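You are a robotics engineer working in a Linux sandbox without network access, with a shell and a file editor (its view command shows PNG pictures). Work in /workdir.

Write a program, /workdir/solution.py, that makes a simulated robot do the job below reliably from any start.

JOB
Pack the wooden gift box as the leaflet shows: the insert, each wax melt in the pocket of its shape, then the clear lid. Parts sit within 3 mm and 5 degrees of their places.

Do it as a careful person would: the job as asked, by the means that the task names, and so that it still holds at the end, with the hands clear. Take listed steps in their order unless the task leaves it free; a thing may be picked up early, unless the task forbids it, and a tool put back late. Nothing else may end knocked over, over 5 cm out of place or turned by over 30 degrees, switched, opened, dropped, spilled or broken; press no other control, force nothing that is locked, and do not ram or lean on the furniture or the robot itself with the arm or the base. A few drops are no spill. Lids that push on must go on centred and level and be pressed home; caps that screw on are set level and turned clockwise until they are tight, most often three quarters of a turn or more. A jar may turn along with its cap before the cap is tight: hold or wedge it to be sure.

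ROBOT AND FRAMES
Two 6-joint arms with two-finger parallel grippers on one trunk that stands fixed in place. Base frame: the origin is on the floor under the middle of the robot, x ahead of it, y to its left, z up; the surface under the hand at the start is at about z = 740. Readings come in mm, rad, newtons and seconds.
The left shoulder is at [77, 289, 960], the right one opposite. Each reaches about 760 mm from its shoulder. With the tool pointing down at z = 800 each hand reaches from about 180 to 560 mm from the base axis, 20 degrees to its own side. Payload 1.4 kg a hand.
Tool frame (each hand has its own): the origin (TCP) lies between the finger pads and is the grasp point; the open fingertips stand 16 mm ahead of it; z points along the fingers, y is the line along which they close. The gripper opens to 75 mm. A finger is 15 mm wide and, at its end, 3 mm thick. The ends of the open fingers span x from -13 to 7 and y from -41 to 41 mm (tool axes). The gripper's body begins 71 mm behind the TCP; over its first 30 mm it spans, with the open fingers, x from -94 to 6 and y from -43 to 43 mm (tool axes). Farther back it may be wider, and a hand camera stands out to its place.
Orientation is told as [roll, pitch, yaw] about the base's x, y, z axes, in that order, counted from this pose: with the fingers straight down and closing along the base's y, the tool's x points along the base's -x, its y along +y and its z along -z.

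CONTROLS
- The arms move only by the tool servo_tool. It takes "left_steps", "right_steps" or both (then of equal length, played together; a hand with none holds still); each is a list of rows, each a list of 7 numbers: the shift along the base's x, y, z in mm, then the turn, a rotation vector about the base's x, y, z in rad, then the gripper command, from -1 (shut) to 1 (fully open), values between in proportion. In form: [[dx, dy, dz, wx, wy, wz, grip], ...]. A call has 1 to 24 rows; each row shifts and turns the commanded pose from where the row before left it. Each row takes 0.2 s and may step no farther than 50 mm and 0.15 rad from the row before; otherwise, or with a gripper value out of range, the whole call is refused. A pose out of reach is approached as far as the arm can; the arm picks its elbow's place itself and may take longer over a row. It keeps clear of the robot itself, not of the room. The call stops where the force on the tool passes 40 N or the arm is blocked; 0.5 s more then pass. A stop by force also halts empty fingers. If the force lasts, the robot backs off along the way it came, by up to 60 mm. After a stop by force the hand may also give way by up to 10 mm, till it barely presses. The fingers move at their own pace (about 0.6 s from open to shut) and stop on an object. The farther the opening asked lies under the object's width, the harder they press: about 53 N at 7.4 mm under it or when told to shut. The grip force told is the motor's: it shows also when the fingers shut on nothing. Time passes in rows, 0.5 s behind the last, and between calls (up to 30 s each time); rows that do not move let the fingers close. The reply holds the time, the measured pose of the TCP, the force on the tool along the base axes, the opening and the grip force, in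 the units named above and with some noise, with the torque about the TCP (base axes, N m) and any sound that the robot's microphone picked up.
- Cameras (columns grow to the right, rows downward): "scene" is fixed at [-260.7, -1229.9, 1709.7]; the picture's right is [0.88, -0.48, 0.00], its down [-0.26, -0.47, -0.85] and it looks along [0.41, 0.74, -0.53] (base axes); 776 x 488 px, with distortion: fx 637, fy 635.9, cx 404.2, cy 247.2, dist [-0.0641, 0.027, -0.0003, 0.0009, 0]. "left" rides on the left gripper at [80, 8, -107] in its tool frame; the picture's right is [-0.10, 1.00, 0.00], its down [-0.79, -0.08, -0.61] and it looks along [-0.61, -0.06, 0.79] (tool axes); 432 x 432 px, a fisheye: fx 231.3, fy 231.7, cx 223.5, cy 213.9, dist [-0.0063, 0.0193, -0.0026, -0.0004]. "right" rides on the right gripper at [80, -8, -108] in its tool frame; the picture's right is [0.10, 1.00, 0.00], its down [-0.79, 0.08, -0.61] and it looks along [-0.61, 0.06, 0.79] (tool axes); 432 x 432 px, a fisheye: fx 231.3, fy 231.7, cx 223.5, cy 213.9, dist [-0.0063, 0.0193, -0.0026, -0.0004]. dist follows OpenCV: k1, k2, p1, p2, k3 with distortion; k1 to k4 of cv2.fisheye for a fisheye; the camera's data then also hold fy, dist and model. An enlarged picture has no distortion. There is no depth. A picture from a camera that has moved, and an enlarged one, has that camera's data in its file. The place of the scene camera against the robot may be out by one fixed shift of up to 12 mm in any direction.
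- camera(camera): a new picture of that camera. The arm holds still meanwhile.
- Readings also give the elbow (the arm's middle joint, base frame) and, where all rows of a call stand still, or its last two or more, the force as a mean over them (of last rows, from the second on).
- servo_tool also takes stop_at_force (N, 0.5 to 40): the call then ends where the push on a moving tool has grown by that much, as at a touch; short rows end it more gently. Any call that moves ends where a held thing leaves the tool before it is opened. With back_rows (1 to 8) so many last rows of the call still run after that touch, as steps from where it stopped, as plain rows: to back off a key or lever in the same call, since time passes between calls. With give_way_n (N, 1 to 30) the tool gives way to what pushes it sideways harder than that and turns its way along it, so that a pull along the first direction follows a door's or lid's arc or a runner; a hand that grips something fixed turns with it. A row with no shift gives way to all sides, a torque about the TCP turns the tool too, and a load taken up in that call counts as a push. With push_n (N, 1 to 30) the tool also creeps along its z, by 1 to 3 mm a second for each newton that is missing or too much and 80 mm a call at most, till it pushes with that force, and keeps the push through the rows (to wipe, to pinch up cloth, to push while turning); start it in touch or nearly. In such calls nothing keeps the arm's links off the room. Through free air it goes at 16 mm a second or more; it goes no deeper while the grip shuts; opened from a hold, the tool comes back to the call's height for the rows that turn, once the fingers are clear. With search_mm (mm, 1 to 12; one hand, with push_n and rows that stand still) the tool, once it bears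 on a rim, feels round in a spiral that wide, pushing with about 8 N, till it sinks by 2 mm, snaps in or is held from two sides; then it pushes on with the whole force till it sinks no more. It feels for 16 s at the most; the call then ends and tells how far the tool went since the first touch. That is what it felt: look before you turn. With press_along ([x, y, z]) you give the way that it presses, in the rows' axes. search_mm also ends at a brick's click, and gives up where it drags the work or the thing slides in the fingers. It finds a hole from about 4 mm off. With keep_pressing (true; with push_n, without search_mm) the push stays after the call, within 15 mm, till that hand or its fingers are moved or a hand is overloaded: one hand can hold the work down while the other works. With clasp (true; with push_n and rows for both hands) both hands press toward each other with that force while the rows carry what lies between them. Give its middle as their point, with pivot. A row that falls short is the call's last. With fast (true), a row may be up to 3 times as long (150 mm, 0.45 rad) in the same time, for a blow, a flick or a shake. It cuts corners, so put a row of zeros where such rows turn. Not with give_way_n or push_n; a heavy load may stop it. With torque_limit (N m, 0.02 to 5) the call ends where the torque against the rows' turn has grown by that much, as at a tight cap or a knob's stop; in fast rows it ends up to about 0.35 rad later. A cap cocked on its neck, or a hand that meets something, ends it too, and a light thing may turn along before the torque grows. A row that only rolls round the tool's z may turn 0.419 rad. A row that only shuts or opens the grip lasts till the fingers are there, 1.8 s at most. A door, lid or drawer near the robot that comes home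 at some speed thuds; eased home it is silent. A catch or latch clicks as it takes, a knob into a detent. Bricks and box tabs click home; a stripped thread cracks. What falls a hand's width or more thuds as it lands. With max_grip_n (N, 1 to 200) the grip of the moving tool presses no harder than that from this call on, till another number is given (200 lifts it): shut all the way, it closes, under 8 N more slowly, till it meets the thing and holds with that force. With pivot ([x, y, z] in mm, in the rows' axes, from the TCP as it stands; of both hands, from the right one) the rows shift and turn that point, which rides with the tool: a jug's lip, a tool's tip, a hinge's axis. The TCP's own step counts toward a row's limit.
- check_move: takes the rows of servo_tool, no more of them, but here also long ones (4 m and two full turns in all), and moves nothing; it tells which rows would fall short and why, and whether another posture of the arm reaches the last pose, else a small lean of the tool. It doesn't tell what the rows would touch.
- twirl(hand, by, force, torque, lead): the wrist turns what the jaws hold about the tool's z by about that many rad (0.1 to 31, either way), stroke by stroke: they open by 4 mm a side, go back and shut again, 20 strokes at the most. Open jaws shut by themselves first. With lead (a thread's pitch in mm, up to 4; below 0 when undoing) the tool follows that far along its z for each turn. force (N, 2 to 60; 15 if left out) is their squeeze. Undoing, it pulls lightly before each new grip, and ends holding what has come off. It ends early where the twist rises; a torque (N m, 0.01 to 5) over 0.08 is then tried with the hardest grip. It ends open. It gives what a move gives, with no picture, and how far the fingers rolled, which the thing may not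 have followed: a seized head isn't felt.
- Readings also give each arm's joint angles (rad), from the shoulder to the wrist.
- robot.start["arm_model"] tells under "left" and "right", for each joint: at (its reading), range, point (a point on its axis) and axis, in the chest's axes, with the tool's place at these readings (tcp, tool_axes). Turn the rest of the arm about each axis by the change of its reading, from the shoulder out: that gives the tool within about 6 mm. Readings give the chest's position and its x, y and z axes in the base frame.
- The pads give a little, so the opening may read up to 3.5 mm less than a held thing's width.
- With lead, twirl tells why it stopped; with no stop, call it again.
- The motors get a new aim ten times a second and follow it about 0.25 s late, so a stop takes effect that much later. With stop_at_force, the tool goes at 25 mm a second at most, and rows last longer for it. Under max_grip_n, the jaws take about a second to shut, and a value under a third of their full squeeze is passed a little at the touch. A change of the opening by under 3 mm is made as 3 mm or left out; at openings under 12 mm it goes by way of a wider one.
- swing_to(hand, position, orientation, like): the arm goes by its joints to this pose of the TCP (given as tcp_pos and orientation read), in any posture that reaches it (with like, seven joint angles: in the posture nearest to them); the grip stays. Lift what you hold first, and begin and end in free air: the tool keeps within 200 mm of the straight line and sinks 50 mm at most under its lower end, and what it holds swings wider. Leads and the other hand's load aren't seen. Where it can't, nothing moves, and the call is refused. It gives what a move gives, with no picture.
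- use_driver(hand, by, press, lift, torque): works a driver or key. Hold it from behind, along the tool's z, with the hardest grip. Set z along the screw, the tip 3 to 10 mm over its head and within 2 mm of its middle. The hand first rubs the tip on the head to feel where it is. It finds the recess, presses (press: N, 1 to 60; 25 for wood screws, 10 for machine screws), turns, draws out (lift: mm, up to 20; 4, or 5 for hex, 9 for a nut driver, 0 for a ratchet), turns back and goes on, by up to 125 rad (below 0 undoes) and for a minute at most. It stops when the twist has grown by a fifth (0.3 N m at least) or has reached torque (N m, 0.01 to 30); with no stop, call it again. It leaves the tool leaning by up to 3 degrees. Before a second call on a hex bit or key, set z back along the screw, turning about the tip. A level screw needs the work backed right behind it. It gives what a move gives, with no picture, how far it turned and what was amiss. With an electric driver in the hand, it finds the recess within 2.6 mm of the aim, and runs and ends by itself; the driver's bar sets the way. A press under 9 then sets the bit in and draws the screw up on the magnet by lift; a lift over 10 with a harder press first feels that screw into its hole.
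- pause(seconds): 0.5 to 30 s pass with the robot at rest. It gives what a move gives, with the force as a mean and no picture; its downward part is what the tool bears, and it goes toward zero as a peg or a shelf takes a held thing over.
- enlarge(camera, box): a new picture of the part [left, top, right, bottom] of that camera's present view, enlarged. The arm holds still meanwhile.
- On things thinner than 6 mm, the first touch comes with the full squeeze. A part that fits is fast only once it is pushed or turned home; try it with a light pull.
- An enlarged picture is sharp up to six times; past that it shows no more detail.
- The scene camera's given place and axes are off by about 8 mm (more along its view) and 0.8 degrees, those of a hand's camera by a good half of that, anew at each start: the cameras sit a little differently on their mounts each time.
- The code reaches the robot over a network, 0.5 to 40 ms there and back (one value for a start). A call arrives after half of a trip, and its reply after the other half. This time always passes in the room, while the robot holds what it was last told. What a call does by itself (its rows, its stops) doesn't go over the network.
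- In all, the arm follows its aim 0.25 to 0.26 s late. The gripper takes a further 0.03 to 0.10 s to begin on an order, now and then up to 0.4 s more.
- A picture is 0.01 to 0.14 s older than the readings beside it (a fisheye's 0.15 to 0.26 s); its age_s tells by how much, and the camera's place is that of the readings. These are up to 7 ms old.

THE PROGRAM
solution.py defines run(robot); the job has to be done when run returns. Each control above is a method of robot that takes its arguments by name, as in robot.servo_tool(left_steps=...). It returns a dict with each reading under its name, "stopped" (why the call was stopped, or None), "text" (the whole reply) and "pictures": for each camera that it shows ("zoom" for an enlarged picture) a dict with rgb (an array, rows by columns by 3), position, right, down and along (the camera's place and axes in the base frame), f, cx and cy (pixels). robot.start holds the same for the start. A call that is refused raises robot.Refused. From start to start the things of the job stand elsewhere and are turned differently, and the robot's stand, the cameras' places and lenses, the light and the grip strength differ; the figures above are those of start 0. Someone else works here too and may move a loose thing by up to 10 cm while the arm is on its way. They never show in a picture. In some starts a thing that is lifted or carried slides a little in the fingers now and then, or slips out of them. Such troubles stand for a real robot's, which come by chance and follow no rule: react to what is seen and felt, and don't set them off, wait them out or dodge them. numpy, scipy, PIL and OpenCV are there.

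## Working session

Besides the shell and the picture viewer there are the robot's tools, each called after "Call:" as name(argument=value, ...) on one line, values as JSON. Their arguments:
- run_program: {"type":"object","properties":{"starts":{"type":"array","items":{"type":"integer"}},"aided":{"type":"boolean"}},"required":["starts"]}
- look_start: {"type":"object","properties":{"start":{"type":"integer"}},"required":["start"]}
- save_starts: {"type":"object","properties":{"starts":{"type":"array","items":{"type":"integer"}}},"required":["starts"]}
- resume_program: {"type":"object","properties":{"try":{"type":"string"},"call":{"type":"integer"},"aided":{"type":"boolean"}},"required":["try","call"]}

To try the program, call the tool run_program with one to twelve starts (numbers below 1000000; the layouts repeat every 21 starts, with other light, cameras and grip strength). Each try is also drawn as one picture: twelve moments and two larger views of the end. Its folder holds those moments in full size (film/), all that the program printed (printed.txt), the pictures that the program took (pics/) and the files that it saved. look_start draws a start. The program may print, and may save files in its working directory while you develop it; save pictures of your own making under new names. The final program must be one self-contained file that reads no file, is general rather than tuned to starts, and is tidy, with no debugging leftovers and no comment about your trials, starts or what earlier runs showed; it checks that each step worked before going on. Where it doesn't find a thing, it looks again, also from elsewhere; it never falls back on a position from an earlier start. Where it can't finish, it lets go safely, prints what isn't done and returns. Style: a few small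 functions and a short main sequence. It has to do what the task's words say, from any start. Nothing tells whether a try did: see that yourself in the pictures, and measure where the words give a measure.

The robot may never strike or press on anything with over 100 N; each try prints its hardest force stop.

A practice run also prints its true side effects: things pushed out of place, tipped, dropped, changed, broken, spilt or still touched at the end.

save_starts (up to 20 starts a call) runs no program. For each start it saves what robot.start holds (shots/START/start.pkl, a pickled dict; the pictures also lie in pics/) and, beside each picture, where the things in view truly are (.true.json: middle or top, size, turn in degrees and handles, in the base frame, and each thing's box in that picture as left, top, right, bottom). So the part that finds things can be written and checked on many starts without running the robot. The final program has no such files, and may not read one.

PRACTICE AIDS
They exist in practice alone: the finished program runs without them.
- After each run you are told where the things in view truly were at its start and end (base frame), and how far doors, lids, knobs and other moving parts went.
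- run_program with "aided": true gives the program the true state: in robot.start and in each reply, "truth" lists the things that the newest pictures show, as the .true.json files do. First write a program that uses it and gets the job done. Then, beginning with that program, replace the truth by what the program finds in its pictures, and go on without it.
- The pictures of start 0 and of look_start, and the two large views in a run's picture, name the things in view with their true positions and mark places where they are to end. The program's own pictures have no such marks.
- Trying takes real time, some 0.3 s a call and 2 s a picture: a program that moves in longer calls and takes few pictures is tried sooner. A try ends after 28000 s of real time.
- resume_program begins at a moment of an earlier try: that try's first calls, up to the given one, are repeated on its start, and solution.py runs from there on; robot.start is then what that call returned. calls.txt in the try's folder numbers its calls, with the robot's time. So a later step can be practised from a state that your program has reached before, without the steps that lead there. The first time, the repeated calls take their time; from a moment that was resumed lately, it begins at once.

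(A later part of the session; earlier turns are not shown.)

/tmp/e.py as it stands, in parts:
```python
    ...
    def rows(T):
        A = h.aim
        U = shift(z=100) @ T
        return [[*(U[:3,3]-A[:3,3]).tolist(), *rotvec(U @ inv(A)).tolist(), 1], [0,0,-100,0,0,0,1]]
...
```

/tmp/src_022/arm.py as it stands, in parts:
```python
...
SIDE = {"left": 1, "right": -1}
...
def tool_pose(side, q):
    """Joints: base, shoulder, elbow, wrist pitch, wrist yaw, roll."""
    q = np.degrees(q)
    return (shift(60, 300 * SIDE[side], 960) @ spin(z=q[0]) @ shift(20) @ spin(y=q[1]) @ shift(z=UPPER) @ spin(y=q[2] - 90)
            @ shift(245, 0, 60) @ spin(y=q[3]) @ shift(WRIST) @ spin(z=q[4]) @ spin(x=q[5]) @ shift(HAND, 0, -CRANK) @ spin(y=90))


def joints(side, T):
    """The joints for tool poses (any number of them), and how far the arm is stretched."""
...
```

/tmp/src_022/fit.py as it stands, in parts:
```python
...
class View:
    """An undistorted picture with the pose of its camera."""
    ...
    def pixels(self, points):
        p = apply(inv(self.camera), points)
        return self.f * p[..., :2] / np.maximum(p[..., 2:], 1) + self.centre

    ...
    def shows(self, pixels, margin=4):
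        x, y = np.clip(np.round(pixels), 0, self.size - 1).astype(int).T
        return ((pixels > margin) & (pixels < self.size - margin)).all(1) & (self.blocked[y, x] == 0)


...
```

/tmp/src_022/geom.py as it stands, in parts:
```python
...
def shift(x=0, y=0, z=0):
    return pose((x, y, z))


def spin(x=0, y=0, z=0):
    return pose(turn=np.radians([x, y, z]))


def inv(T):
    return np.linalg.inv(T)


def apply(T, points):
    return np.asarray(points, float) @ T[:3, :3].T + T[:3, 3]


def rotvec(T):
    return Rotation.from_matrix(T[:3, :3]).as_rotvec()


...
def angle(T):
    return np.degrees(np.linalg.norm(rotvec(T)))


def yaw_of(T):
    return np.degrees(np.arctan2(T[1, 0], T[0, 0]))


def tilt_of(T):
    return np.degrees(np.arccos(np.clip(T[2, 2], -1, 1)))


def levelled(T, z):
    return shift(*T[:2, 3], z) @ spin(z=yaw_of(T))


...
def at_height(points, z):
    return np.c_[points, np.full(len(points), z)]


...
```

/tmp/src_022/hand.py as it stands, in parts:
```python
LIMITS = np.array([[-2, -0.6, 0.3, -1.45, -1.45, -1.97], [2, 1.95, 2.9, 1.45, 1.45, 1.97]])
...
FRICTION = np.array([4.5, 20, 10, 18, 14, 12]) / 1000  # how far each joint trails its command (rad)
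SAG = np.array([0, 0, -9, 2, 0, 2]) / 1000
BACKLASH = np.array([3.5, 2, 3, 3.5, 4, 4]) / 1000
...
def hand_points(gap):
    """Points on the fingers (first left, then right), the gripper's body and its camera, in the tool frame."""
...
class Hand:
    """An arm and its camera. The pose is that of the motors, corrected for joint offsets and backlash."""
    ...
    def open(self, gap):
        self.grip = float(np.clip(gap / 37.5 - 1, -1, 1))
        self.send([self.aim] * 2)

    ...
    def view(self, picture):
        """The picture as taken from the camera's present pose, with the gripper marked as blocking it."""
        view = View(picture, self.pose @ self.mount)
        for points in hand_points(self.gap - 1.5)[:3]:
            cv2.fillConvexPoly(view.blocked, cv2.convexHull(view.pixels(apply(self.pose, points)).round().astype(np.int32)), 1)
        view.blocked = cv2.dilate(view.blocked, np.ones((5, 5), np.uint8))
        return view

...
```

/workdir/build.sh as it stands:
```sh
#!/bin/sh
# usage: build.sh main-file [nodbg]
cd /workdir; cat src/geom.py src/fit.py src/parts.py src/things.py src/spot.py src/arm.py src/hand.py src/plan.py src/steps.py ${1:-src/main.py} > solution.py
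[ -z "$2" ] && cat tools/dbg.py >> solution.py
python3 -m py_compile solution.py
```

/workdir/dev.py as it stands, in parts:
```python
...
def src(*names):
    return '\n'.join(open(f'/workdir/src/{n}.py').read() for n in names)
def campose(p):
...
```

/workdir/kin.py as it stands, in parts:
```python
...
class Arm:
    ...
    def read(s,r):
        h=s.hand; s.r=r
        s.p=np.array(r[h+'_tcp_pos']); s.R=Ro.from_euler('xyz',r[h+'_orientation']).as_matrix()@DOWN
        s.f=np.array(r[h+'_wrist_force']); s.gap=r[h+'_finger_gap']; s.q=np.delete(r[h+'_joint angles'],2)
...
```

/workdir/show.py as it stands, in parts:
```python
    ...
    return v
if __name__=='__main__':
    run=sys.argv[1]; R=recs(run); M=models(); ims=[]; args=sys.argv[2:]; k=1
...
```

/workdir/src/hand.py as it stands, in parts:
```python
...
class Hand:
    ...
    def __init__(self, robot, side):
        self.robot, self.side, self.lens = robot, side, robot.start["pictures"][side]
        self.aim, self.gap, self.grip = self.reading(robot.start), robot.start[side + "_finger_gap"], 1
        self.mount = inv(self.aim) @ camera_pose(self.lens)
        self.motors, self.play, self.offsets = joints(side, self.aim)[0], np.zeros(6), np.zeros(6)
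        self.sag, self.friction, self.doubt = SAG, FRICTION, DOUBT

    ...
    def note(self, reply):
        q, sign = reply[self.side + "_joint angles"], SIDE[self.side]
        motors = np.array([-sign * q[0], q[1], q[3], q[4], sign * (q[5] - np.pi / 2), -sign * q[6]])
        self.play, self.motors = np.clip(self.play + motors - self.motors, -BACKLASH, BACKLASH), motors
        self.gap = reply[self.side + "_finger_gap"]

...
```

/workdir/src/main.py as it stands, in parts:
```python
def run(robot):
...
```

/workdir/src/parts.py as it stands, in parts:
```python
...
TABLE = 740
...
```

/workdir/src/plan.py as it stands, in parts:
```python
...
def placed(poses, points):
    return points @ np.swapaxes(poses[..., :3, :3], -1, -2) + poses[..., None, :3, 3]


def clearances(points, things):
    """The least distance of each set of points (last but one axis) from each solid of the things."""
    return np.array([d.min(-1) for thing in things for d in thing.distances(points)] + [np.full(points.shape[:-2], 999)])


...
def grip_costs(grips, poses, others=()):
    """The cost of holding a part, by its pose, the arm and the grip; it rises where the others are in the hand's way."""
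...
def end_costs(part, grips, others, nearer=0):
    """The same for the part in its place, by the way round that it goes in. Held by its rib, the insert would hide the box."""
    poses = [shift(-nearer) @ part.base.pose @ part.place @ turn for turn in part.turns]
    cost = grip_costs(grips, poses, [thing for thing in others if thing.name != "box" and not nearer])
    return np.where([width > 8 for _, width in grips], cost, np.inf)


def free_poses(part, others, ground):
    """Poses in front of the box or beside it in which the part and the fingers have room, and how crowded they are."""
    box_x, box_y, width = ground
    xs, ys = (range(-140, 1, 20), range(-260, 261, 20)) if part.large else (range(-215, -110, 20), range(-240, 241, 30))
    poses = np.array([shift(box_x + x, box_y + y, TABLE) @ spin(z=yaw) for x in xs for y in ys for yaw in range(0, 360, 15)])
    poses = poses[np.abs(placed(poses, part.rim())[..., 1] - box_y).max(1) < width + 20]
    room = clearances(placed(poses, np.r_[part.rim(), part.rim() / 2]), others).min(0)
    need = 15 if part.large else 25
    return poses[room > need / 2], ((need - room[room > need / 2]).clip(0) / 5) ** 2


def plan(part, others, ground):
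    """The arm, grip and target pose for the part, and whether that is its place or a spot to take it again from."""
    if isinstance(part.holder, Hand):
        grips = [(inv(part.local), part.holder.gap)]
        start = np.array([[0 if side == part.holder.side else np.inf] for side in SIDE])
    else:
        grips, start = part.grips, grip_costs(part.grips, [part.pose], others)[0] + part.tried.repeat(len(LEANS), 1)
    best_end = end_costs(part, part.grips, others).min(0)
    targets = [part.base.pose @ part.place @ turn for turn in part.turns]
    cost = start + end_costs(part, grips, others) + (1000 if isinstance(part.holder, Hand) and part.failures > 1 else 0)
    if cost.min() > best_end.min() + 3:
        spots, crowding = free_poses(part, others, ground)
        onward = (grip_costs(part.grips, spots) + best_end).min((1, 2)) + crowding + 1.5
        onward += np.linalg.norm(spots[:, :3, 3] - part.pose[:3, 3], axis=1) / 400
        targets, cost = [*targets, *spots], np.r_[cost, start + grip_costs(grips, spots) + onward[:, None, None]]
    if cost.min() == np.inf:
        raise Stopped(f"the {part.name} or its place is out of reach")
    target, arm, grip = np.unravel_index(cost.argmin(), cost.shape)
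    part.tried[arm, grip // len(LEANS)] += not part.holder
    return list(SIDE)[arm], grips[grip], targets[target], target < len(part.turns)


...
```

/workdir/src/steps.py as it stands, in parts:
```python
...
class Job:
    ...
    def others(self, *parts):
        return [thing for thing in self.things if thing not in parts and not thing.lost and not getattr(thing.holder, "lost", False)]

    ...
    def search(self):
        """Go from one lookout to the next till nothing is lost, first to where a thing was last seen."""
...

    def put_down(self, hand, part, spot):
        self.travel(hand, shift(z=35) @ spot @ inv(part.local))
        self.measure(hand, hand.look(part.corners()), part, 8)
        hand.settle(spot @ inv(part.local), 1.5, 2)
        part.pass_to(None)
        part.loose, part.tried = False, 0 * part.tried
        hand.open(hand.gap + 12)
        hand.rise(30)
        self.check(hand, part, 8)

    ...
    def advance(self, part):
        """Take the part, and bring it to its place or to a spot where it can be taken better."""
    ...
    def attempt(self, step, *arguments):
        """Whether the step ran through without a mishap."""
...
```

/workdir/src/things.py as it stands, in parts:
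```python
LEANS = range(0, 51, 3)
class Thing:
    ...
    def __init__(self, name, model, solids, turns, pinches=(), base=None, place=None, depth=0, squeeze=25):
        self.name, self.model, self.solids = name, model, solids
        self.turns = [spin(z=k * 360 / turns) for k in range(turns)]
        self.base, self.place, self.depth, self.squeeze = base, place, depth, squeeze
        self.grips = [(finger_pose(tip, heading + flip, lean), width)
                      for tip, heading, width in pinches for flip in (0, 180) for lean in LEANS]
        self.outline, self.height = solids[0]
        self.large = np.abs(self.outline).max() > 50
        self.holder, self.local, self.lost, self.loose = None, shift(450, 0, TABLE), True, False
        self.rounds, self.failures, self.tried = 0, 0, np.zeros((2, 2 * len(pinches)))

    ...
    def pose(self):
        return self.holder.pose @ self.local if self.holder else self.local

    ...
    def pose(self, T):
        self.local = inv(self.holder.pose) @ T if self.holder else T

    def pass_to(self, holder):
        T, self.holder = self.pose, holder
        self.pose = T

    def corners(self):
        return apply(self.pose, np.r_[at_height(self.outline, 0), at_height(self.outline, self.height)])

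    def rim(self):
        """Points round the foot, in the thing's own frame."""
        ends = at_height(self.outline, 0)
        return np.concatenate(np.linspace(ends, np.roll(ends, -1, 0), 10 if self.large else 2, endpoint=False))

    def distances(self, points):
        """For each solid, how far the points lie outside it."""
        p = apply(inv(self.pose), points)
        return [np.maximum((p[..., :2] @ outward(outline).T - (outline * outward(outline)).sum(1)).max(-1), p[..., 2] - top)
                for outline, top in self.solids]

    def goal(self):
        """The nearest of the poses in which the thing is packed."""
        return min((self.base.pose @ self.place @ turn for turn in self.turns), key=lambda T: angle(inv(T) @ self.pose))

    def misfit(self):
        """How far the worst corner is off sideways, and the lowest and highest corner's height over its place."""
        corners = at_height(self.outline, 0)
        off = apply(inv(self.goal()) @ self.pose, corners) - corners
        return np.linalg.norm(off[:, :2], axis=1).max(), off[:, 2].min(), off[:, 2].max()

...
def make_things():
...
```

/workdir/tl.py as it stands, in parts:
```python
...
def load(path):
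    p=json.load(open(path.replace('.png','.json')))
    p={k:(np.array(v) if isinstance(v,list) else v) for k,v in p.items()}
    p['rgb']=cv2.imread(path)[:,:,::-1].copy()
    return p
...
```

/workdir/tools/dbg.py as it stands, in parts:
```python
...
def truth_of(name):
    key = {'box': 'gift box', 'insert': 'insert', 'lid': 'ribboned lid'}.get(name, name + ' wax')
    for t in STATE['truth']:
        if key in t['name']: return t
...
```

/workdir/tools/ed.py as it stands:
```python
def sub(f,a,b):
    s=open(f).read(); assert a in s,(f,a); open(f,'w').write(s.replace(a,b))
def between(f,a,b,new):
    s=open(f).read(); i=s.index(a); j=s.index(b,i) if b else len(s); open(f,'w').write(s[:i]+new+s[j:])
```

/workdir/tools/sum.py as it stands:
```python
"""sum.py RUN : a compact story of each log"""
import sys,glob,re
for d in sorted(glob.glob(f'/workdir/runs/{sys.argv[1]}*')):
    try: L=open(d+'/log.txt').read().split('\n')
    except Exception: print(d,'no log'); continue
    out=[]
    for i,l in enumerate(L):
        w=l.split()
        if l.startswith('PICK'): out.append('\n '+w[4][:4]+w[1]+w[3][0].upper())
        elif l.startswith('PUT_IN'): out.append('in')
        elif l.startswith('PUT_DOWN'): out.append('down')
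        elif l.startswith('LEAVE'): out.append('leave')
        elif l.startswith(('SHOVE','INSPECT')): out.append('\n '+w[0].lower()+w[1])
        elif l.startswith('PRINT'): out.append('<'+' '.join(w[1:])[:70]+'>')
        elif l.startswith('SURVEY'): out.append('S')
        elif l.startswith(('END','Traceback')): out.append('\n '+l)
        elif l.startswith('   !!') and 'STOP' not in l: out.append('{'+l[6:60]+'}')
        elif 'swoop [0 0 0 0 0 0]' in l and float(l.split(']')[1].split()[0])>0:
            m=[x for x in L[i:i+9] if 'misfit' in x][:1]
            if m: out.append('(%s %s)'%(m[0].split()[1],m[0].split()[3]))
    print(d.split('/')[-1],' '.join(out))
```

```bash
cd /workdir && PYTHONPATH=tools python3 - <<'EOF'
from ed import *
sub('src/things.py','np.zeros((2, 2 * len(pinches)))','np.zeros((2, len(self.grips) // len(LEANS)))')
EOF
ls shots/9 shots/9/pics; python3 -c "
import json,glob
for f in sorted(glob.glob('/workdir/shots/9/pics/*.true.json'))[:1]:
    d=json.load(open(f)); print(type(d)); print(json.dumps(d)[:500])"
cat > tools/mock.py <<'EOF'
"""mock.py [starts] : the program's logic and planning on an ideal robot with ideal sight"""
import sys,json,glob,pickle,re,traceback
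exec(''.join(open(f'/workdir/src/{n}.py').read() for n in 'geom fit parts things spot arm hand plan steps main'.split()))
KEY={'box':'gift box','insert':'insert','lid':'ribboned lid'}
class Mock:
    Refused=KeyError
    def __init__(s,n,rng):
        s.start=pickle.load(open(f'/workdir/shots/{n}/start.pkl','rb')); s.n=0; s.story=[]; s.rng=rng
        T=[t for f in glob.glob(f'/workdir/shots/{n}/pics/*.true.json') for t in (lambda d:d if isinstance(d,list) else d['things'])(json.load(open(f)))]
        b,i,m,l=make_things(); s.things={t.name:t for t in [b,i,*m,l]}
        for name,t in s.things.items():
            e=[e for e in T if KEY.get(name,name+' wax') in e['name']]
            if not e: raise LookupError(name)
            t.pose=shift(*(np.array(e[0]['centre'][:2])+rng.uniform(-8,8,2)*(t is b)),TABLE)@spin(z=e[0]['yaw']+(0 if t.large else rng.uniform(0,360))); t.lost=False
        class H: pass
        s.h={}
        for side in SIDE:
            h=Hand(s,side); k=H(); k.aim=h.aim; k.q=h.motors.copy(); k.gap=75; k.side=side; k.pose=h.aim; s.h[side]=k
    def reply(s):
        r=dict(stopped=None); s.n+=1
        for side,h in s.h.items():
            q,g=h.q,SIDE[side]; r[side+'_joint angles']=[-g*q[0],q[1],0,q[2],q[3],g*q[4]+np.pi/2,-g*q[5]]; r[side+'_finger_gap']=h.gap
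        return r
    def servo_tool(s,max_grip_n=None,**k):
        (name,rows),=k.items(); h=s.h[name[:-6]]; ins,box=s.things['insert'],s.things['box']
        for r in rows:
            assert np.linalg.norm(r[:3])<=50 and np.linalg.norm(r[3:6])<=.15 and np.isfinite(r).all()
            A=pose(h.aim[:3,3]+r[:3],r[3:6])@pose(turn=rotvec(h.aim)); h.aim=A; q,st=joints(h.side,A)
            if st>516 or (q<LIMITS[0]-.13).any() or (q>LIMITS[1]+.13).any(): s.warn('limit%s'%np.nonzero(np.r_[(q<LIMITS[0]-.13)|(q>LIMITS[1]+.13),st>516])[0])
            h.q=np.clip(h.q,q-SAG-FRICTION,q-SAG+FRICTION); h.pose=tool_pose(h.side,h.q)
            c=apply(h.pose,[80,0,-107])
            if c[0]<172 and c[2]<866: s.warn('trunk')
            held=[t for t in s.things.values() if t.holder is h]
            pts=apply(h.pose,np.concatenate(hand_points(h.gap)[2:]))
            if pts[:,2].min()<TABLE+3: s.warn('table')
            for t in s.things.values():
                if t not in held and min(d.min() for d in t.distances(pts))<0: s.warn('hit '+t.name)
        gap=(rows[-1][6]+1)*37.5
        if gap==0 and not held:
            h.gap=0
            for t in s.things.values():
                for g,w in t.grips:
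                    if np.linalg.norm((t.pose@g-h.pose)[:3,3])<4 and angle(inv(t.pose@g)@h.pose)<5: h.gap=w; t.pass_to(h)
        elif gap:
            h.gap=gap
            for t in held:
                t.pass_to(None)
                if t.misfit()[0]<4:
                    t.pose=t.goal()
                    box.pass_to(ins) if t is ins else t.pass_to(ins)
                else: t.pose=levelled(t.pose,TABLE)
        return s.reply()
    def warn(s,w):
        if '{%s}'%w not in s.story[-3:]: s.story.append('{%s}'%w)
def lookat(hand,*a,**k):
    v=View(dict(rgb=np.full((391,690,3),99,np.uint8),f=230,cx=345,cy=299),hand.pose@hand.mount); return v
Hand.wide=Hand.zoom=lookat; Hand.find_fingers=lambda h:True
def likely_poses(view,thing):
    t=M.things[thing.name]
    if np.linalg.norm(t.pose[:2,3]-view.camera[:2,3])<420 and view.shows(view.pixels(t.corners())).all(): yield t.pose
def fallen_poses(view,thing): return [thing.pose]
def measure(job,hand,view,thing,off,need=0,poses=None):
    thing.pose=hand.pose@inv(M.h[hand.side].pose)@M.things[thing.name].pose; thing.lost=False; return True
Job.measure=measure
def hook(name,f):
    g=getattr(Job,name)
    def h(*a,**k): f(*a,**k); return g(*a,**k)
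    setattr(Job,name,h)
hook('pick',lambda j,h,p,g,w:M.story.append('%s%s%d'%(p.name[:3],h.side[0].upper(),round(180-tilt_of(p.pose@g)))))
hook('put_down',lambda *a:M.story.append('v')); hook('survey',lambda *a:M.story.append('S'))
def sh(j,tip,leans,gap,by): M.story.append('shove%d'%by); i=M.things['insert']; M.after=i.pose@shift(y=by)
hook('shove',sh); _rise=Hand.rise
def rise(h,by,step=6):
    if by==45 and getattr(M,'after',None) is not None: M.things['insert'].pose=M.after; M.after=None
    _rise(h,by,step)
Hand.rise=rise
_print=print
def print(*a): M.story.append('<%s>'%' '.join(map(str,a)))
if __name__=='__main__':
    seed=int(sys.argv[1])
    for n in map(int,sys.argv[2:] or range(20)):
        try: M=Mock(n,np.random.default_rng(seed*100+n))
        except LookupError as e: _print(n,'no truth for',e); continue
        try: run(M)
        except Exception: M.story.append(traceback.format_exc())
        _print(n,M.n,' '.join(M.story).replace('S S','SS').replace('S S','SS')[:700],flush=True)
EOF
time python3 tools/mock.py 0 9 5
```

```text
shots/9:
pics
start.pkl

shots/9/pics:
000_left.json
000_left.png
000_left.true.json
000_right.json
000_right.png
000_right.true.json
000_scene.json
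000_scene.png
000_scene.true.json
<class 'dict'>
{"time_s": 0.0, "things": [{"name": "cream box insert", "centre": [364.0, -195.0, 754.0], "size": [190.0, 124.0, 28.0], "yaw": -2.0, "tilt": 0, "foot_top_z": [740.0, 768.0], "box": [-19, 99, 75, 207]}, {"name": "pink heart wax melt", "centre": [291.0, -87.0, 751.0], "size": [36.0, 34.0, 22.0], "yaw": 72.0, "tilt": 0, "foot_top_z": [740.0, 762.0], "box": [31, 102, 59, 132]}, {"name": "orange hexagon wax melt", "centre": [246.0, 166.0, 751.0], "size": [39.0, 34.0, 22.0], "yaw": 11.0, "tilt": 0, "f
9 271 SSSS insR15 <the insert didn't sink home> <the fingers missed the insert> insR18 v insL18 <the fingers missed the insert> insR21 v insL18 <the fingers missed the insert> insR18 v insL18 <the fingers missed the insert> insR18 v insL18 <the fingers missed the insert> insR18 v insL18 <the fingers missed the insert> <not done: insert> <not done: star> <not done: hexagon> <not done: heart> <not done: triangle> <not done: square> <not done: drop> <not done: lid>
5 162 SS insR6 v insL45 <the fingers missed the insert> insL45 <the fingers missed the insert> insR6 <the fingers missed the insert> insR6 v insL45 <the fingers missed the insert> insL45 <the fingers missed the insert> insR6 <the fingers missed the insert> insR6 v insL45 <the fingers missed the insert> insL45 <the fingers missed the insert> insR6 <the fingers missed the insert> <not done: insert> <not done: star> <not done: hexagon> <not done: heart> <not done: triangle> <not done: square> <not done: drop> <not done: lid>
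real	0m17.786s
user	0m17.148s
sys	0m0.637s
```

```bash
cd /workdir && PYTHONPATH=tools python3 - <<'EOF'
from ed import *
sub('tools/mock.py','h.q=np.clip(h.q,q-SAG-FRICTION,q-SAG+FRICTION); h.pose=tool_pose(h.side,h.q)','q0=h.q; h.q=np.clip(h.q,q-SAG-FRICTION,q-SAG+FRICTION); h.play=np.clip(h.play+h.q-q0,-BACKLASH,BACKLASH); h.pose=tool_pose(h.side,h.q-h.play)')
sub('tools/mock.py','k.gap=75;','k.gap=75; k.play=0;')
sub('tools/mock.py','''        gap=(rows[-1][6]+1)*37.5
''','''        gap=(rows[-1][6]+1)*37.5; held=[t for t in s.things.values() if t.holder is h]
''')
sub('tools/mock.py','<4 and angle','<5.5 and angle')
sub('tools/mock.py','t.misfit()[0]<4','t.misfit()[0]<6')
EOF
python3 tools/mock.py 0 9 5
```

```text
9 137 SSSS insR15 staR15 hexL18 heaL9 triR3 squL3 droL0 lidL12
5 194 SS insR6 v insL45 shove-40 {limit[6]} staR45 hexL45 heaL42 triR33 squL36 droL27 shove-100 lidL33 shove141 {hit lid}
```

```bash
cd /workdir && (python3 tools/mock.py 0 > /tmp/m0.txt &  python3 tools/mock.py 1 > /tmp/m1.txt; wait); cat /tmp/m0.txt /tmp/m1.txt | cut -c1-260
```

```text
0 172 SSS insR21 staR24 hexR33 heaR0 v heaR36 triR12 squR18 droR24 shove-20 lidL6 v lidR30
1 156 SSSS insR12 staR15 hexR21 heaL0 v heaR30 triR3 squR9 droL21 lidL39
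2 140 SS insR42 staL36 hexL30 heaL27 triL24 squL24 droL12 shove-20 lidL30
3 140 SSSS insR15 staR18 hexR24 heaR33 triR6 squR12 droL12 lidL33
4 176 SSS insR27 staR30 hexR33 heaR0 v heaL36 triR18 squR24 droR42 shove-40 lidL39 shove40
5 194 SS insR6 v insL45 shove-40 {limit[6]} staR45 hexL45 heaL42 triR33 squL36 droL27 shove-100 lidL33 shove141 {hit lid}
6 159 SSS insR45 staR42 hexL42 heaL39 triR33 squL33 droL27 shove-80 lidL33 shove80
7 191 SSS insR21 v insR39 staL0 v staR39 hexR42 heaL42 triR27 squR36 droR39 shove-90 lidL36 shove90
8 168 SSS insR36 staR39 hexR42 heaL48 triR27 squR33 droL33 shove-80 lidL36 shove80
9 137 SSSS insR15 staR15 hexL18 heaL9 triR3 squL3 droL0 lidL12
10 162 SSSS insR18 staR21 hexL30 heaR0 v heaL27 triR21 squR15 droR21 lidL36
11 149 S insR12 v insL30 <the insert didn't sink home> staL33 hexL27 heaL27 triL21 squL18 droL12 lidL33 {limit[6]}
12 143 SSSS insR21 staR24 hexR30 heaR36 triR18 squR18 droR27 shove-20 lidL48
13 166 SSSS insR30 staR30 hexR33 heaL36 triR18 squR24 droL18 shove-40 lidL36 shove40
14 145 SS insR45 staL36 hexL30 heaL30 triL24 squL18 droL12 shove-30 lidL30 shove30
15 no truth for box
16 154 SS insR0 v insL12 <the insert didn't sink home> staL30 hexL27 heaL24 triL18 squL15 droL6 lidL33
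17 157 SSS insR36 staR33 hexL33 heaL33 triR21 squL24 droL18 shove-40 lidL33 shove40
18 6 S <the insert or its place is out of reach> <the insert or its place is out of reach> <the insert or its place is out of reach> <the insert or its place is out of reach> <the insert or its place is out of reach> <the insert or its place is out of reach> <
19 193 SSS insR24 v insR36 staR39 hexR42 heaR0 v heaL42 triR27 squR33 droL30 shove-80 lidL39 shove80
0 176 SSS insR21 staR27 hexR33 heaR42 triR15 squR18 droL27 shove-30 lidL6 v lidR30 shove30
1 144 SSSS insR12 staR15 hexR21 heaL33 triR3 squR9 droL21 lidL42
2 137 SS insR42 {limit[6]} staL33 hexL27 heaL24 triL21 squL24 droL12 lidL33 {limit[6]}
3 141 SSSS insR15 staR18 hexR24 heaR33 triR6 squR12 droL12 lidL33
4 156 SSS insR27 staR30 hexR33 heaL39 triR18 squR24 droR30 shove-40 lidL39 shove40
5 193 SS insR18 v insL42 shove-30 {limit[6]} staR48 hexL45 heaL45 triR36 squL36 droL33 {limit[3]} shove-100 lidL33 shove131 {hit lid}
6 163 SSS insR45 staR42 hexL45 heaL42 triR36 squL36 droL27 shove-90 lidL33 shove90
7 198 SSS insR21 v insR36 staL0 v staR39 hexR42 heaL45 triR27 squR33 droL36 shove-90 lidL36 shove89
8 163 SSS insR39 staR39 hexR42 {limit[6]} heaL45 triR27 squR36 droR39 shove-90 lidL39 shove90
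9 137 SSSS insR18 staR15 hexR21 heaL6 triR3 squR12 droL0 lidL9
10 144 SSSS insR18 staR21 hexL30 heaL27 triR24 squR15 droR21 lidL36
11 147 SS insR12 v insL27 staL36 hexL27 heaL27 triR24 squL18 droL12 lidL36
12 160 SSSS insR21 staR24 hexR27 heaR36 triR18 squR18 droL24 lidL15 v lidR36
13 152 SSSS insR24 staR27 hexR30 heaL33 triR15 squR21 droL21 shove-20 lidL39 {limit[6]}
14 145 SS insR42 {limit[6]} staL36 hexL30 heaL30 triL24 squL18 droL12 shove-30 lidL27 shove29
15 no truth for box
16 170 SS insR0 v insL15 <the insert didn't sink home> <the fingers missed the insert> insL27 v insL9 <the insert didn't sink home> <the fingers missed the insert> insL27 v insL9 <the insert didn't sink home> <the fingers missed the insert> insL27 v insL9 <the
17 159 SSS insR36 staR33 hexL33 heaL33 triR21 squL24 droL0 shove-40 lidL33 shove39
18 6 S <the insert or its place is out of reach> <the insert or its place is out of reach> <the insert or its place is out of reach> <the insert or its place is out of reach> <the insert or its place is out of reach> <the insert or its place is out of reach> <
19 177 SSS insR24 v insR39 staR39 hexR45 heaL45 triR27 squR36 droL30 shove-90 lidL39 shove90
```

```bash
cd /workdir && cat > /tmp/t.py <<'EOF'
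import sys; sys.argv=['x']; __name__='m'
exec(open('/workdir/tools/mock.py').read())
np.set_printoptions(precision=1,suppress=True,linewidth=200)
M=Mock(18,np.random.default_rng(18))
for t in M.things.values(): _print(t.name,t.pose[:3,3],round(yaw_of(t.pose)))
job=Job(M); job.search(); part=job.insert; others=job.others(part)
_print(job.ground)
st=grip_costs(part.grips,[part.pose],others)[0]; _print('start',st.reshape(2,4,-1).min(2))
be=end_costs(part,part.grips,others).min(0); _print('end',be.reshape(2,4,-1).min(2), be[0].reshape(4,-1)[3], be[0].reshape(4,-1)[2])
spots,cr=free_poses(part,others,job.ground); _print(len(spots))
on=(grip_costs(part.grips,spots)+be).min((1,2)); _print(np.isfinite(on).sum(), sorted(set(np.round([yaw_of(s) for s in spots]))), spots[:,:2,3].min(0), spots[:,:2,3].max(0))
M=Mock(16,np.random.default_rng(116))
_sw=Hand.swoop
def sw(h,change,down,learn=False):
    q=h.links; _sw(h,change,down,learn); _print('swoop',np.round(1000*(change+np.zeros(6))),round(down,1),'did',np.round(1000*(h.links-q)),np.array(M.things['insert'].misfit()),q)
Hand.swoop=sw
job=Job(M); job.advance(job.insert); job.attempt(job.advance,job.insert)
EOF
python3 /tmp/t.py | cut -c1-200 | head -60
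```

```text
box [616.4 128.5 740. ] -90
insert [588. -97. 740.] 1
star [407. 335. 740.] -27
hexagon [488.  37. 740.] 51
heart [410.  54. 740.] 75
triangle [389. 249. 740.] 169
square [389. -43. 740.] -2
drop [399. 131. 740.] -74
lid [610. 338. 740.] 1
(np.float64(616.3888923074811), np.float64(128.4786348686115), np.float64(289.1271705798497))
start [[inf inf inf inf]
 [0.1 inf 0.5 0.8]]
end [[inf inf 0.1 inf]
 [inf inf inf inf]] [inf inf inf inf inf inf inf inf inf inf inf inf inf inf inf inf inf] [inf inf inf inf inf 0.6 0.1 0.1 0.1 0.1 0.2 0.3 0.4 0.6 0.8 1.  1.3]
92
9 [np.float64(-165.0), np.float64(-15.0), np.float64(0.0), np.float64(15.0), np.float64(165.0), np.float64(180.0)] [ 516.4 -111.5] [616.4 -51.5]
swoop [  0.  32.   0. -23.   0.   0.] -10 did [  0.  11.   0. -23.   0.   0.] [ 4.1 20.  22.1] [-0.3  0.9  1.3  0.7  0.1 -0.3]
swoop [0. 0. 0. 0. 0. 0.] 23.1 did [ 0. 49.  0.  0.  0.  0.] [ 6.1 -7.4 -1. ] [-0.3  0.9  1.3  0.7  0.1 -0.3]
```

```bash
cd /workdir && PYTHONPATH=tools python3 - <<'EOF'
from ed import *
sub('tools/mock.py','t.misfit()[0]<6','t.misfit()[0]<9')
between('src/plan.py','    poses = poses[np.abs(placed','def plan(','''    beyond = np.abs(placed(poses, at_height(part.outline, 0))[..., 1] - box_y).max(1) - width
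    room = clearances(placed(poses, np.r_[part.rim(), part.rim() / 2]), others).min(0)
    need = 15 if part.large else 25
    crowding = ((need - room).clip(0) / 5) ** 2 + (beyond.clip(0) / 15) ** 2
    free = (room > need / 2) & (beyond < 50)
    return poses[free], crowding[free]


''')
EOF
(python3 tools/mock.py 2 0 5 7 11 12 16 18 19 > /tmp/m0.txt &  python3 tools/mock.py 3 18 18 5 16 13 > /tmp/m1.txt; wait); cat /tmp/m0.txt /tmp/m1.txt | cut -c1-200; ./build.sh
```

```text
0 160 SSS insR21 staR27 hexR33 heaR36 triR12 squR18 droR24 shove-20 lidL6 v lidR33
5 217 SS insR9 v insL45 shove-40 {limit[6]} staR45 hexL45 heaR18 v heaL42 triR33 squL36 droL9 v droL30 shove-100 lidL33 shove140 {hit lid}
7 205 SSS insR21 v insR36 staL0 v staR39 hexR42 heaL0 v heaL42 triR24 squR33 droR36 shove-80 lidL39 shove80
11 148 S insR12 v insL27 staL36 hexL30 heaL36 triL24 squL18 droL15 shove-20 lidL30
12 180 SSSS insR21 staR24 hexR30 heaR0 v heaR36 triR18 squR18 droL27 shove-20 lidL15 v lidR30
16 150 SS insR0 v insL12 staL30 hexL27 heaL27 triL18 squL15 droL9 shove-20 lidL27
18 157 S insR24 v insL21 staL42 hexL36 heaL36 triL30 squL24 droL21 shove-70 lidL27 shove70
19 192 SSS insR24 v insR36 staR39 hexR42 heaR0 v heaL42 {limit[6]} triR27 squR33 droL30 shove-90 lidL39 shove90
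18 155 S insR24 v insL21 staL42 hexL36 heaL36 triL30 squL24 droL21 shove-70 lidL27 shove69
18 155 S insR24 v insL21 staL42 hexL36 heaL36 triL30 squL24 droL21 shove-70 lidL27 shove69
5 201 SS insR18 v insL45 shove-40 {limit[6]} staR45 hexL45 heaL42 triR33 squL36 droL9 v droL27 shove-100 lidL33 shove140 {hit lid}
16 147 SS insR0 v insL15 staL33 hexL27 heaL27 triL21 squL15 droL12 shove-20 lidL27
13 179 SSSS insR27 staR30 hexR33 heaL33 triR15 squR24 droL0 v droL21 shove-30 lidL39 shove30
```

Call:
run_program(starts=[9,5,18,2,6], aided=true)

```text
start 9: the program ran to its end; ended at 720 s after 457 calls; force stops 0; side effects: none; picture: runs/025_start9/film.png
truly, at the start (base frame, mm): cream box insert middle [364.0, -195.0, 754.0], turned -2.0 degrees; pink heart wax melt middle [291.0, -87.0, 751.0], turned 72.0 degrees; orange hexagon wax melt middle [246.0, 166.0, 751.0], turned 11.0 degrees; yellow star wax melt middle [330.0, 102.0, 751.0], turned -6.0 degrees; blue drop wax melt middle [302.0, -27.0, 751.0], turned 97.0 degrees; green square wax melt middle [236.0, 29.0, 751.0], turned 180.0 degrees; purple triangle wax melt middle [234.0, 98.0, 751.0], turned 142.0 degrees; clear ribboned lid middle [423.0, 260.0, 767.0], turned 15.0 degrees; wooden gift box middle [468.0, 25.0, 749.0], turned -90.0 degrees; mould funnel middle [323.0, 415.0, 754.0], turned -80.0 degrees; pink mould half middle [428.0, 420.0, 786.0], turned -70.0 degrees; yellow mould band middle [293.0, 515.0, 746.0], turned -99.0 degrees; leaflet middle [680.0, 9.0, 873.0], turned -90.0 degrees; steel mould foot middle [408.0, 565.0, 757.0], turned -90.0 degrees
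truly, at the end (base frame, mm): cream box insert middle [465.0, 23.0, 760.0], turned -90.0 degrees; pink heart wax melt middle [495.0, 85.0, 761.0], turned -90.0 degrees; orange hexagon wax melt middle [498.0, 23.0, 761.0], turned -27.0 degrees; yellow star wax melt middle [497.0, -37.0, 761.0], turned -19.0 degrees; blue drop wax melt middle [435.0, 85.0, 761.0], turned -87.0 degrees; green square wax melt middle [432.0, 23.0, 761.0], turned -90.0 degrees; purple triangle wax melt middle [431.0, -43.0, 761.0], turned 150.0 degrees; clear ribboned lid middle [465.0, 23.0, 773.0], turned -90.0 degrees; mould funnel middle [323.0, 415.0, 754.0], turned -80.0 degrees; pink mould half middle [428.0, 420.0, 786.0], turned -70.0 degrees; yellow mould band middle [293.0, 515.0, 746.0], turned -99.0 degrees; steel mould foot middle [408.0, 565.0, 757.0], turned -90.0 degrees; red mould band middle [293.0, 615.0, 746.0], turned -85.0 degrees; blue mould band middle [323.0, 715.0, 746.0], turned -78.0 degrees; pink mould half middle [428.0, 705.0, 786.0], turned 75.0 degrees; leaflet middle [682.0, 565.0, 873.0], turned -90.0 degrees
the insert isn't where it was

start 5: the program ran to its end; ended at 492 s after 326 calls; force stops 0; side effects: none; picture: runs/025_start5/film.png
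truly, at the start (base frame, mm): cream box insert middle [576.0, -174.0, 754.0], turned 1.0 degrees; pink heart wax melt middle [518.0, -65.0, 751.0], turned 177.0 degrees; orange hexagon wax melt middle [469.0, 232.0, 751.0], turned -32.0 degrees; yellow star wax melt middle [486.0, 51.0, 751.0], turned 85.0 degrees; blue drop wax melt middle [524.0, 126.0, 751.0], turned -87.0 degrees; green square wax melt middle [431.0, -170.0, 751.0], turned 78.0 degrees; purple triangle wax melt middle [450.0, -18.0, 751.0], turned 21.0 degrees; clear ribboned lid middle [644.0, 262.0, 767.0], turned 16.0 degrees; mould funnel middle [523.0, 415.0, 754.0], turned -80.0 degrees; pink mould half middle [628.0, 420.0, 786.0], turned -70.0 degrees; yellow mould band middle [493.0, 515.0, 746.0], turned -99.0 degrees; wooden gift box middle [668.0, 25.0, 749.0], turned -90.0 degrees
truly, at the end (base frame, mm): cream box insert middle [549.0, -197.0, 754.0], turned -135.0 degrees; pink heart wax melt middle [518.0, -65.0, 751.0], turned 177.0 degrees; orange hexagon wax melt middle [469.0, 232.0, 751.0], turned -32.0 degrees; yellow star wax melt middle [486.0, 51.0, 751.0], turned 85.0 degrees; blue drop wax melt middle [524.0, 126.0, 751.0], turned -87.0 degrees; green square wax melt middle [431.0, -170.0, 751.0], turned 78.0 degrees; purple triangle wax melt middle [450.0, -18.0, 751.0], turned 21.0 degrees; clear ribboned lid middle [644.0, 262.0, 767.0], turned 16.0 degrees; mould funnel middle [523.0, 415.0, 754.0], turned -80.0 degrees; yellow mould band middle [493.0, 515.0, 746.0], turned -99.0 degrees; red mould band middle [493.0, 615.0, 746.0], turned -85.0 degrees; pink mould half middle [628.0, 420.0, 786.0], turned -70.0 degrees; steel mould foot middle [608.0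, 565.0, 757.0], turned -90.0 degrees; blue mould band middle [523.0, 715.0, 746.0], turned -78.0 degrees
not done: insert
not done: star
not done: hexagon
not done: heart
not done: triangle
not done: square
not done: drop
not done: lid

start 18: the program ran to its end; ended at 709 s after 440 calls; force stops 0; side effects: none; picture: runs/025_start18/film.png
truly, at the start (base frame, mm): cream box insert middle [588.0, -97.0, 754.0], turned 1.0 degrees; pink heart wax melt middle [410.0, 54.0, 751.0], turned 108.0 degrees; orange hexagon wax melt middle [488.0, 37.0, 751.0], turned 7.0 degrees; yellow star wax melt middle [407.0, 335.0, 751.0], turned 101.0 degrees; blue drop wax melt middle [399.0, 131.0, 751.0], turned 61.0 degrees; green square wax melt middle [389.0, -43.0, 751.0], turned 133.0 degrees; purple triangle wax melt middle [389.0, 249.0, 751.0], turned 160.0 degrees; clear ribboned lid middle [610.0, 338.0, 767.0], turned 1.0 degrees; mould funnel middle [473.0, 515.0, 754.0], turned -80.0 degrees; wooden gift box middle [618.0, 125.0, 749.0], turned -90.0 degrees; pink mould half middle [578.0, 520.0, 786.0], turned -70.0 degrees; yellow mould band middle [443.0, 615.0, 746.0], turned -99.0 degrees
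truly, at the end (base frame, mm): cream box insert middle [609.0, 129.0, 760.0], turned -92.0 degrees; pink heart wax melt middle [642.0, 189.0, 761.0], turned -90.0 degrees; orange hexagon wax melt middle [641.0, 128.0, 761.0], turned 28.0 degrees; yellow star wax melt middle [638.0, 67.0, 761.0], turned 54.0 degrees; blue drop wax melt middle [581.0, 192.0, 761.0], turned -93.0 degrees; green square wax melt middle [577.0, 130.0, 761.0], turned 177.0 degrees; purple triangle wax melt middle [573.0, 65.0, 761.0], turned 149.0 degrees; clear ribboned lid middle [611.0, 128.0, 773.0], turned -92.0 degrees; mould funnel middle [473.0, 515.0, 754.0], turned -80.0 degrees; yellow mould band middle [443.0, 615.0, 746.0], turned -99.0 degrees; pink mould half middle [578.0, 520.0, 786.0], turned -70.0 degrees; red mould band middle [443.0, 715.0, 746.0], turned -85.0 degrees; steel mould foot middle [558.0, 665.0, 757.0], turned -90.0 degrees

start 2: the program ran to its end; ended at 671 s after 437 calls; force stops 0; side effects: none; picture: runs/025_start2/film.png
truly, at the start (base frame, mm): cream box insert middle [547.0, -131.0, 754.0], turned -5.0 degrees; pink heart wax melt middle [411.0, 86.0, 751.0], turned 62.0 degrees; orange hexagon wax melt middle [346.0, 340.0, 751.0], turned -91.0 degrees; yellow star wax melt middle [433.0, 172.0, 751.0], turned 171.0 degrees; blue drop wax melt middle [363.0, -90.0, 751.0], turned -29.0 degrees; green square wax melt middle [357.0, -173.0, 751.0], turned -92.0 degrees; purple triangle wax melt middle [333.0, 218.0, 751.0], turned -79.0 degrees; clear ribboned lid middle [511.0, 289.0, 767.0], turned 2.0 degrees; wooden gift box middle [568.0, 75.0, 749.0], turned -90.0 degrees; mould funnel middle [423.0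, 465.0, 754.0], turned -80.0 degrees; pink mould half middle [528.0, 470.0, 786.0], turned -70.0 degrees; yellow mould band middle [393.0, 565.0, 746.0], turned -99.0 degrees
truly, at the end (base frame, mm): cream box insert middle [563.0, 72.0, 760.0], turned -89.0 degrees; pink heart wax melt middle [592.0, 135.0, 761.0], turned -90.0 degrees; orange hexagon wax melt middle [596.0, 73.0, 761.0], turned -150.0 degrees; yellow star wax melt middle [596.0, 9.0, 761.0], turned -161.0 degrees; blue drop wax melt middle [532.0, 134.0, 761.0], turned -89.0 degrees; green square wax melt middle [531.0, 72.0, 761.0], turned 1.0 degrees; purple triangle wax melt middle [535.0, 11.0, 761.0], turned -90.0 degrees; clear ribboned lid middle [564.0, 73.0, 773.0], turned -89.0 degrees; mould funnel middle [423.0, 465.0, 754.0], turned -80.0 degrees; yellow mould band middle [393.0, 565.0, 746.0], turned -99.0 degrees; pink mould half middle [528.0, 470.0, 786.0], turned -70.0 degrees; red mould band middle [393.0, 665.0, 746.0], turned -85.0 degrees; steel mould foot middle [508.0, 615.0, 757.0], turned -90.0 degrees; blue mould band middle [423.0, 765.0, 746.0], turned -78.0 degrees
the star isn't where it was
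the heart isn't where it was

start 6: the program ran to its end; ended at 1099 s after 705 calls; force stops 0; side effects: none; picture: runs/025_start6/film.png
truly, at the start (base frame, mm): cream box insert middle [569.0, -212.0, 754.0], turned 1.0 degrees; pink heart wax melt middle [397.0, 64.0, 751.0], turned -175.0 degrees; orange hexagon wax melt middle [405.0, 131.0, 751.0], turned -28.0 degrees; yellow star wax melt middle [473.0, -12.0, 751.0], turned 55.0 degrees; blue drop wax melt middle [403.0, -69.0, 751.0], turned 165.0 degrees; green square wax melt middle [478.0, -108.0, 751.0], turned 47.0 degrees; purple triangle wax melt middle [484.0, 87.0, 751.0], turned 78.0 degrees; clear ribboned lid middle [597.0, 268.0, 767.0], turned -9.0 degrees; mould funnel middle [473.0, 415.0, 754.0], turned -80.0 degrees; wooden gift box middle [618.0, 25.0, 749.0], turned -90.0 degrees
truly, at the end (base frame, mm): cream box insert middle [614.0, 23.0, 760.0], turned -90.0 degrees; pink heart wax melt middle [645.0, 85.0, 761.0], turned -90.0 degrees; orange hexagon wax melt middle [646.0, 23.0, 761.0], turned -30.0 degrees; yellow star wax melt middle [644.0, -38.0, 761.0], turned 55.0 degrees; blue drop wax melt middle [414.0, -69.0, 751.0], turned -88.0 degrees; green square wax melt middle [582.0, 24.0, 761.0], turned 89.0 degrees; purple triangle wax melt middle [580.0, -36.0, 761.0], turned 31.0 degrees; clear ribboned lid middle [597.0, 268.0, 767.0], turned -9.0 degrees; mould funnel middle [473.0, 415.0, 754.0], turned -80.0 degrees; yellow mould band middle [443.0, 515.0, 746.0], turned -99.0 degrees; pink mould half middle [578.0, 420.0, 786.0], turned -70.0 degrees; red mould band middle [443.0, 615.0, 746.0], turned -85.0 degrees; steel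 mould foot middle [558.0, 565.0, 757.0], turned -90.0 degrees; blue mould band middle [473.0, 715.0, 746.0], turned -78.0 degrees
the fingers don't get round the drop
the fingers don't get round the drop
the fingers don't get round the drop
the fingers don't get round the drop
the fingers don't get round the drop
the fingers don't get round the drop
the fingers don't get round the drop
the fingers don't get round the drop
the fingers don't get round the drop
not done: drop
not done: lid
```

```bash
cd /workdir && python3 tools/sum.py 025 | cut -c1-200; grep -E "plan" runs/025_start5/log.txt | cut -c1-150 | head -30
```

```text
025_start18 S S S S S 
 inse#40R down 
 inse#71L in (2.1 1.5) leave 
 star#112L in (2.3 8.2) (0.6 3.2) leave 
 hexa#164L in (0.4 1.9) leave 
 hear#193L in (1.4 6.0) leave 
 tria#234L in (1.0 0.0) leave 
 squa#278L in (0.9 0.5) leave 
 drop#310L down 
 drop#334L in (0.8 2.9) leave 
 shove#361 
 inspect#370 
 lid#380L in (1.5 2.6) leave 
 shove#423 
 END calls 440 sim 709 cpu 96
025_start2 S S 
 inse#23R in (2.3 4.2) leave 
 star#61R <#67 the star isn't where it was> S 
 star#75L in (1.5 4.1) leave 
 hexa#106L in (0.8 5.9) leave 
 hear#138L in <#179 the heart isn't where it was> down 
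 hear#191L in (1.6 3.2) leave 
 tria#232L in (0.5 1.8) leave 
 squa#267L in (0.3 0.5) leave 
 drop#307L down 
 drop#330L in (0.2 1.7) leave 
 inspect#377 
 lid#387L in (1.9 2.8) leave 
 END calls 437 sim 671 cpu 88
025_start5 S S S S S 
 inse#38R down 
 inse#64R down 
 inse#89R down 
 inse#110R down 
 inse#142R down 
 inse#163R down 
 inse#181R down 
 inse#203R down 
 inse#225R down 
 inse#248R down 
 inse#280R down 
 inse#306R down <#324 not done: insert> <#324 not done: star> <#324 not done: hexagon> <#324 not done: heart> <#324 not done: triangle> <#324 not done: square> <#324 not done: drop> <#324 not done: li
 END calls 326 sim 492 cpu 80
025_start6 S S S 
 inse#28R in (2.5 2.1) leave 
 star#67R in (3.2 7.9) (1.6 1.4) leave 
 hexa#121L in (1.6 6.3) (0.8 6.7) leave 
 hear#166L in (4.6 5.4) leave 
 tria#212R in (1.0 0.0) leave 
 squa#254L in (0.7 2.0) leave 
 drop#289L down {left hand out of reach, approached as far as the arm c} 
 drop#328L <#360 the fingers don't get round the drop> 
 drop#361L down {left hand out of reach, approached as far as the arm c} 
 drop#406L <#439 the fingers don't get round the drop> 
 drop#440L <#473 the fingers don't get round the drop> 
 drop#474L <#507 the fingers don't get round the drop> 
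 drop#508L <#541 the fingers don't get round the drop> 
 drop#542L <#575 the fingers don't get round the drop> 
 drop#576L <#609 the fingers don't get round the drop> 
 drop#610L <#643 the fingers don't get round the drop> 
 drop#644L <#677 the fingers don't get round the drop> 
 drop#681R down <#702 not done: drop> <#702 not done: lid> 
 END calls 705 sim 1099 cpu 102
025_start9 S S S S S S S 
 inse#53R <#58 the insert isn't where it was> S S S S S S S S S S S S 
 inse#125R in (1.8 9.4) leave 
 star#159R in (1.4 -0.0) leave 
 hexa#186R in (0.3 6.0) leave 
 hear#226L in (1.4 7.0) leave 
 tria#292R in (1.3 5.1) leave 
 squa#347L in (0.7 0.0) leave 
 drop#379L in (1.1 5.4) leave 
 inspect#404 
 lid#414L in (1.4 5.0) leave 
 END calls 457 sim 720 cpu 120
 plan right width 31 lean 15 head 90>-45 via [ 551.2 -197.5  740. ] yaw -135.0 tilt 0.0
 plan right width 30 lean 15 head 90>-45 via [ 551.2 -197.5  740. ] yaw -135.0 tilt 0.0
 plan right width 4 lean 12 head 45>45 via [ 551.2 -197.5  740. ] yaw -135.0 tilt 0.0
 plan right width 3 lean 11 head 45>45 via [ 551.2 -197.5  740. ] yaw -135.0 tilt 0.0
 plan right width 4 lean 12 head 45>45 via [ 551.2 -197.5  740. ] yaw -135.0 tilt 0.0
 plan right width 3 lean 12 head 45>45 via [ 551.2 -197.5  740. ] yaw -135.0 tilt 0.0
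 plan right width 4 lean 12 head 45>45 via [ 551.2 -197.5  740. ] yaw -135.0 tilt 0.0
 plan right width 3 lean 12 head 45>45 via [ 551.2 -197.5  740. ] yaw -135.0 tilt 0.0
 plan right width 4 lean 12 head 45>45 via [ 551.2 -197.5  740. ] yaw -135.0 tilt 0.0
 plan right width 3 lean 12 head 45>45 via [ 551.2 -197.5  740. ] yaw -135.0 tilt 0.0
 plan right width 4 lean 12 head 45>45 via [ 551.2 -197.5  740. ] yaw -135.0 tilt 0.0
 plan right width 3 lean 12 head 45>45 via [ 551.2 -197.5  740. ] yaw -135.0 tilt 0.0
 plan right width 4 lean 12 head 45>45 via [ 551.2 -197.5  740. ] yaw -135.0 tilt 0.0
 plan right width 3 lean 12 head 45>45 via [ 551.2 -197.5  740. ] yaw -135.0 tilt 0.0
 plan right width 4 lean 12 head 45>45 via [ 551.2 -197.5  740. ] yaw -135.0 tilt 0.0
 plan right width 3 lean 12 head 46>45 via [ 551.2 -197.5  740. ] yaw -135.0 tilt 0.0
 plan right width 4 lean 12 head 45>45 via [ 551.2 -197.5  740. ] yaw -135.0 tilt 0.0
 plan right width 3 lean 12 head 45>46 via [ 551.2 -197.5  740. ] yaw -135.0 tilt 0.0
 plan right width 4 lean 12 head 45>45 via [ 551.2 -197.5  740. ] yaw -135.0 tilt 0.0
 plan right width 3 lean 12 head 45>45 via [ 551.2 -197.5  740. ] yaw -135.0 tilt 0.0
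 plan right width 4 lean 12 head 45>45 via [ 551.2 -197.5  740. ] yaw -135.0 tilt 0.0
 plan right width 3 lean 12 head 45>45 via [ 551.2 -197.5  740. ] yaw -135.0 tilt 0.0
 plan right width 4 lean 12 head 45>45 via [ 551.2 -197.5  740. ] yaw -135.0 tilt 0.0
 plan right width 3 lean 12 head 45>45 via [ 551.2 -197.5  740. ] yaw -135.0 tilt 0.0
```

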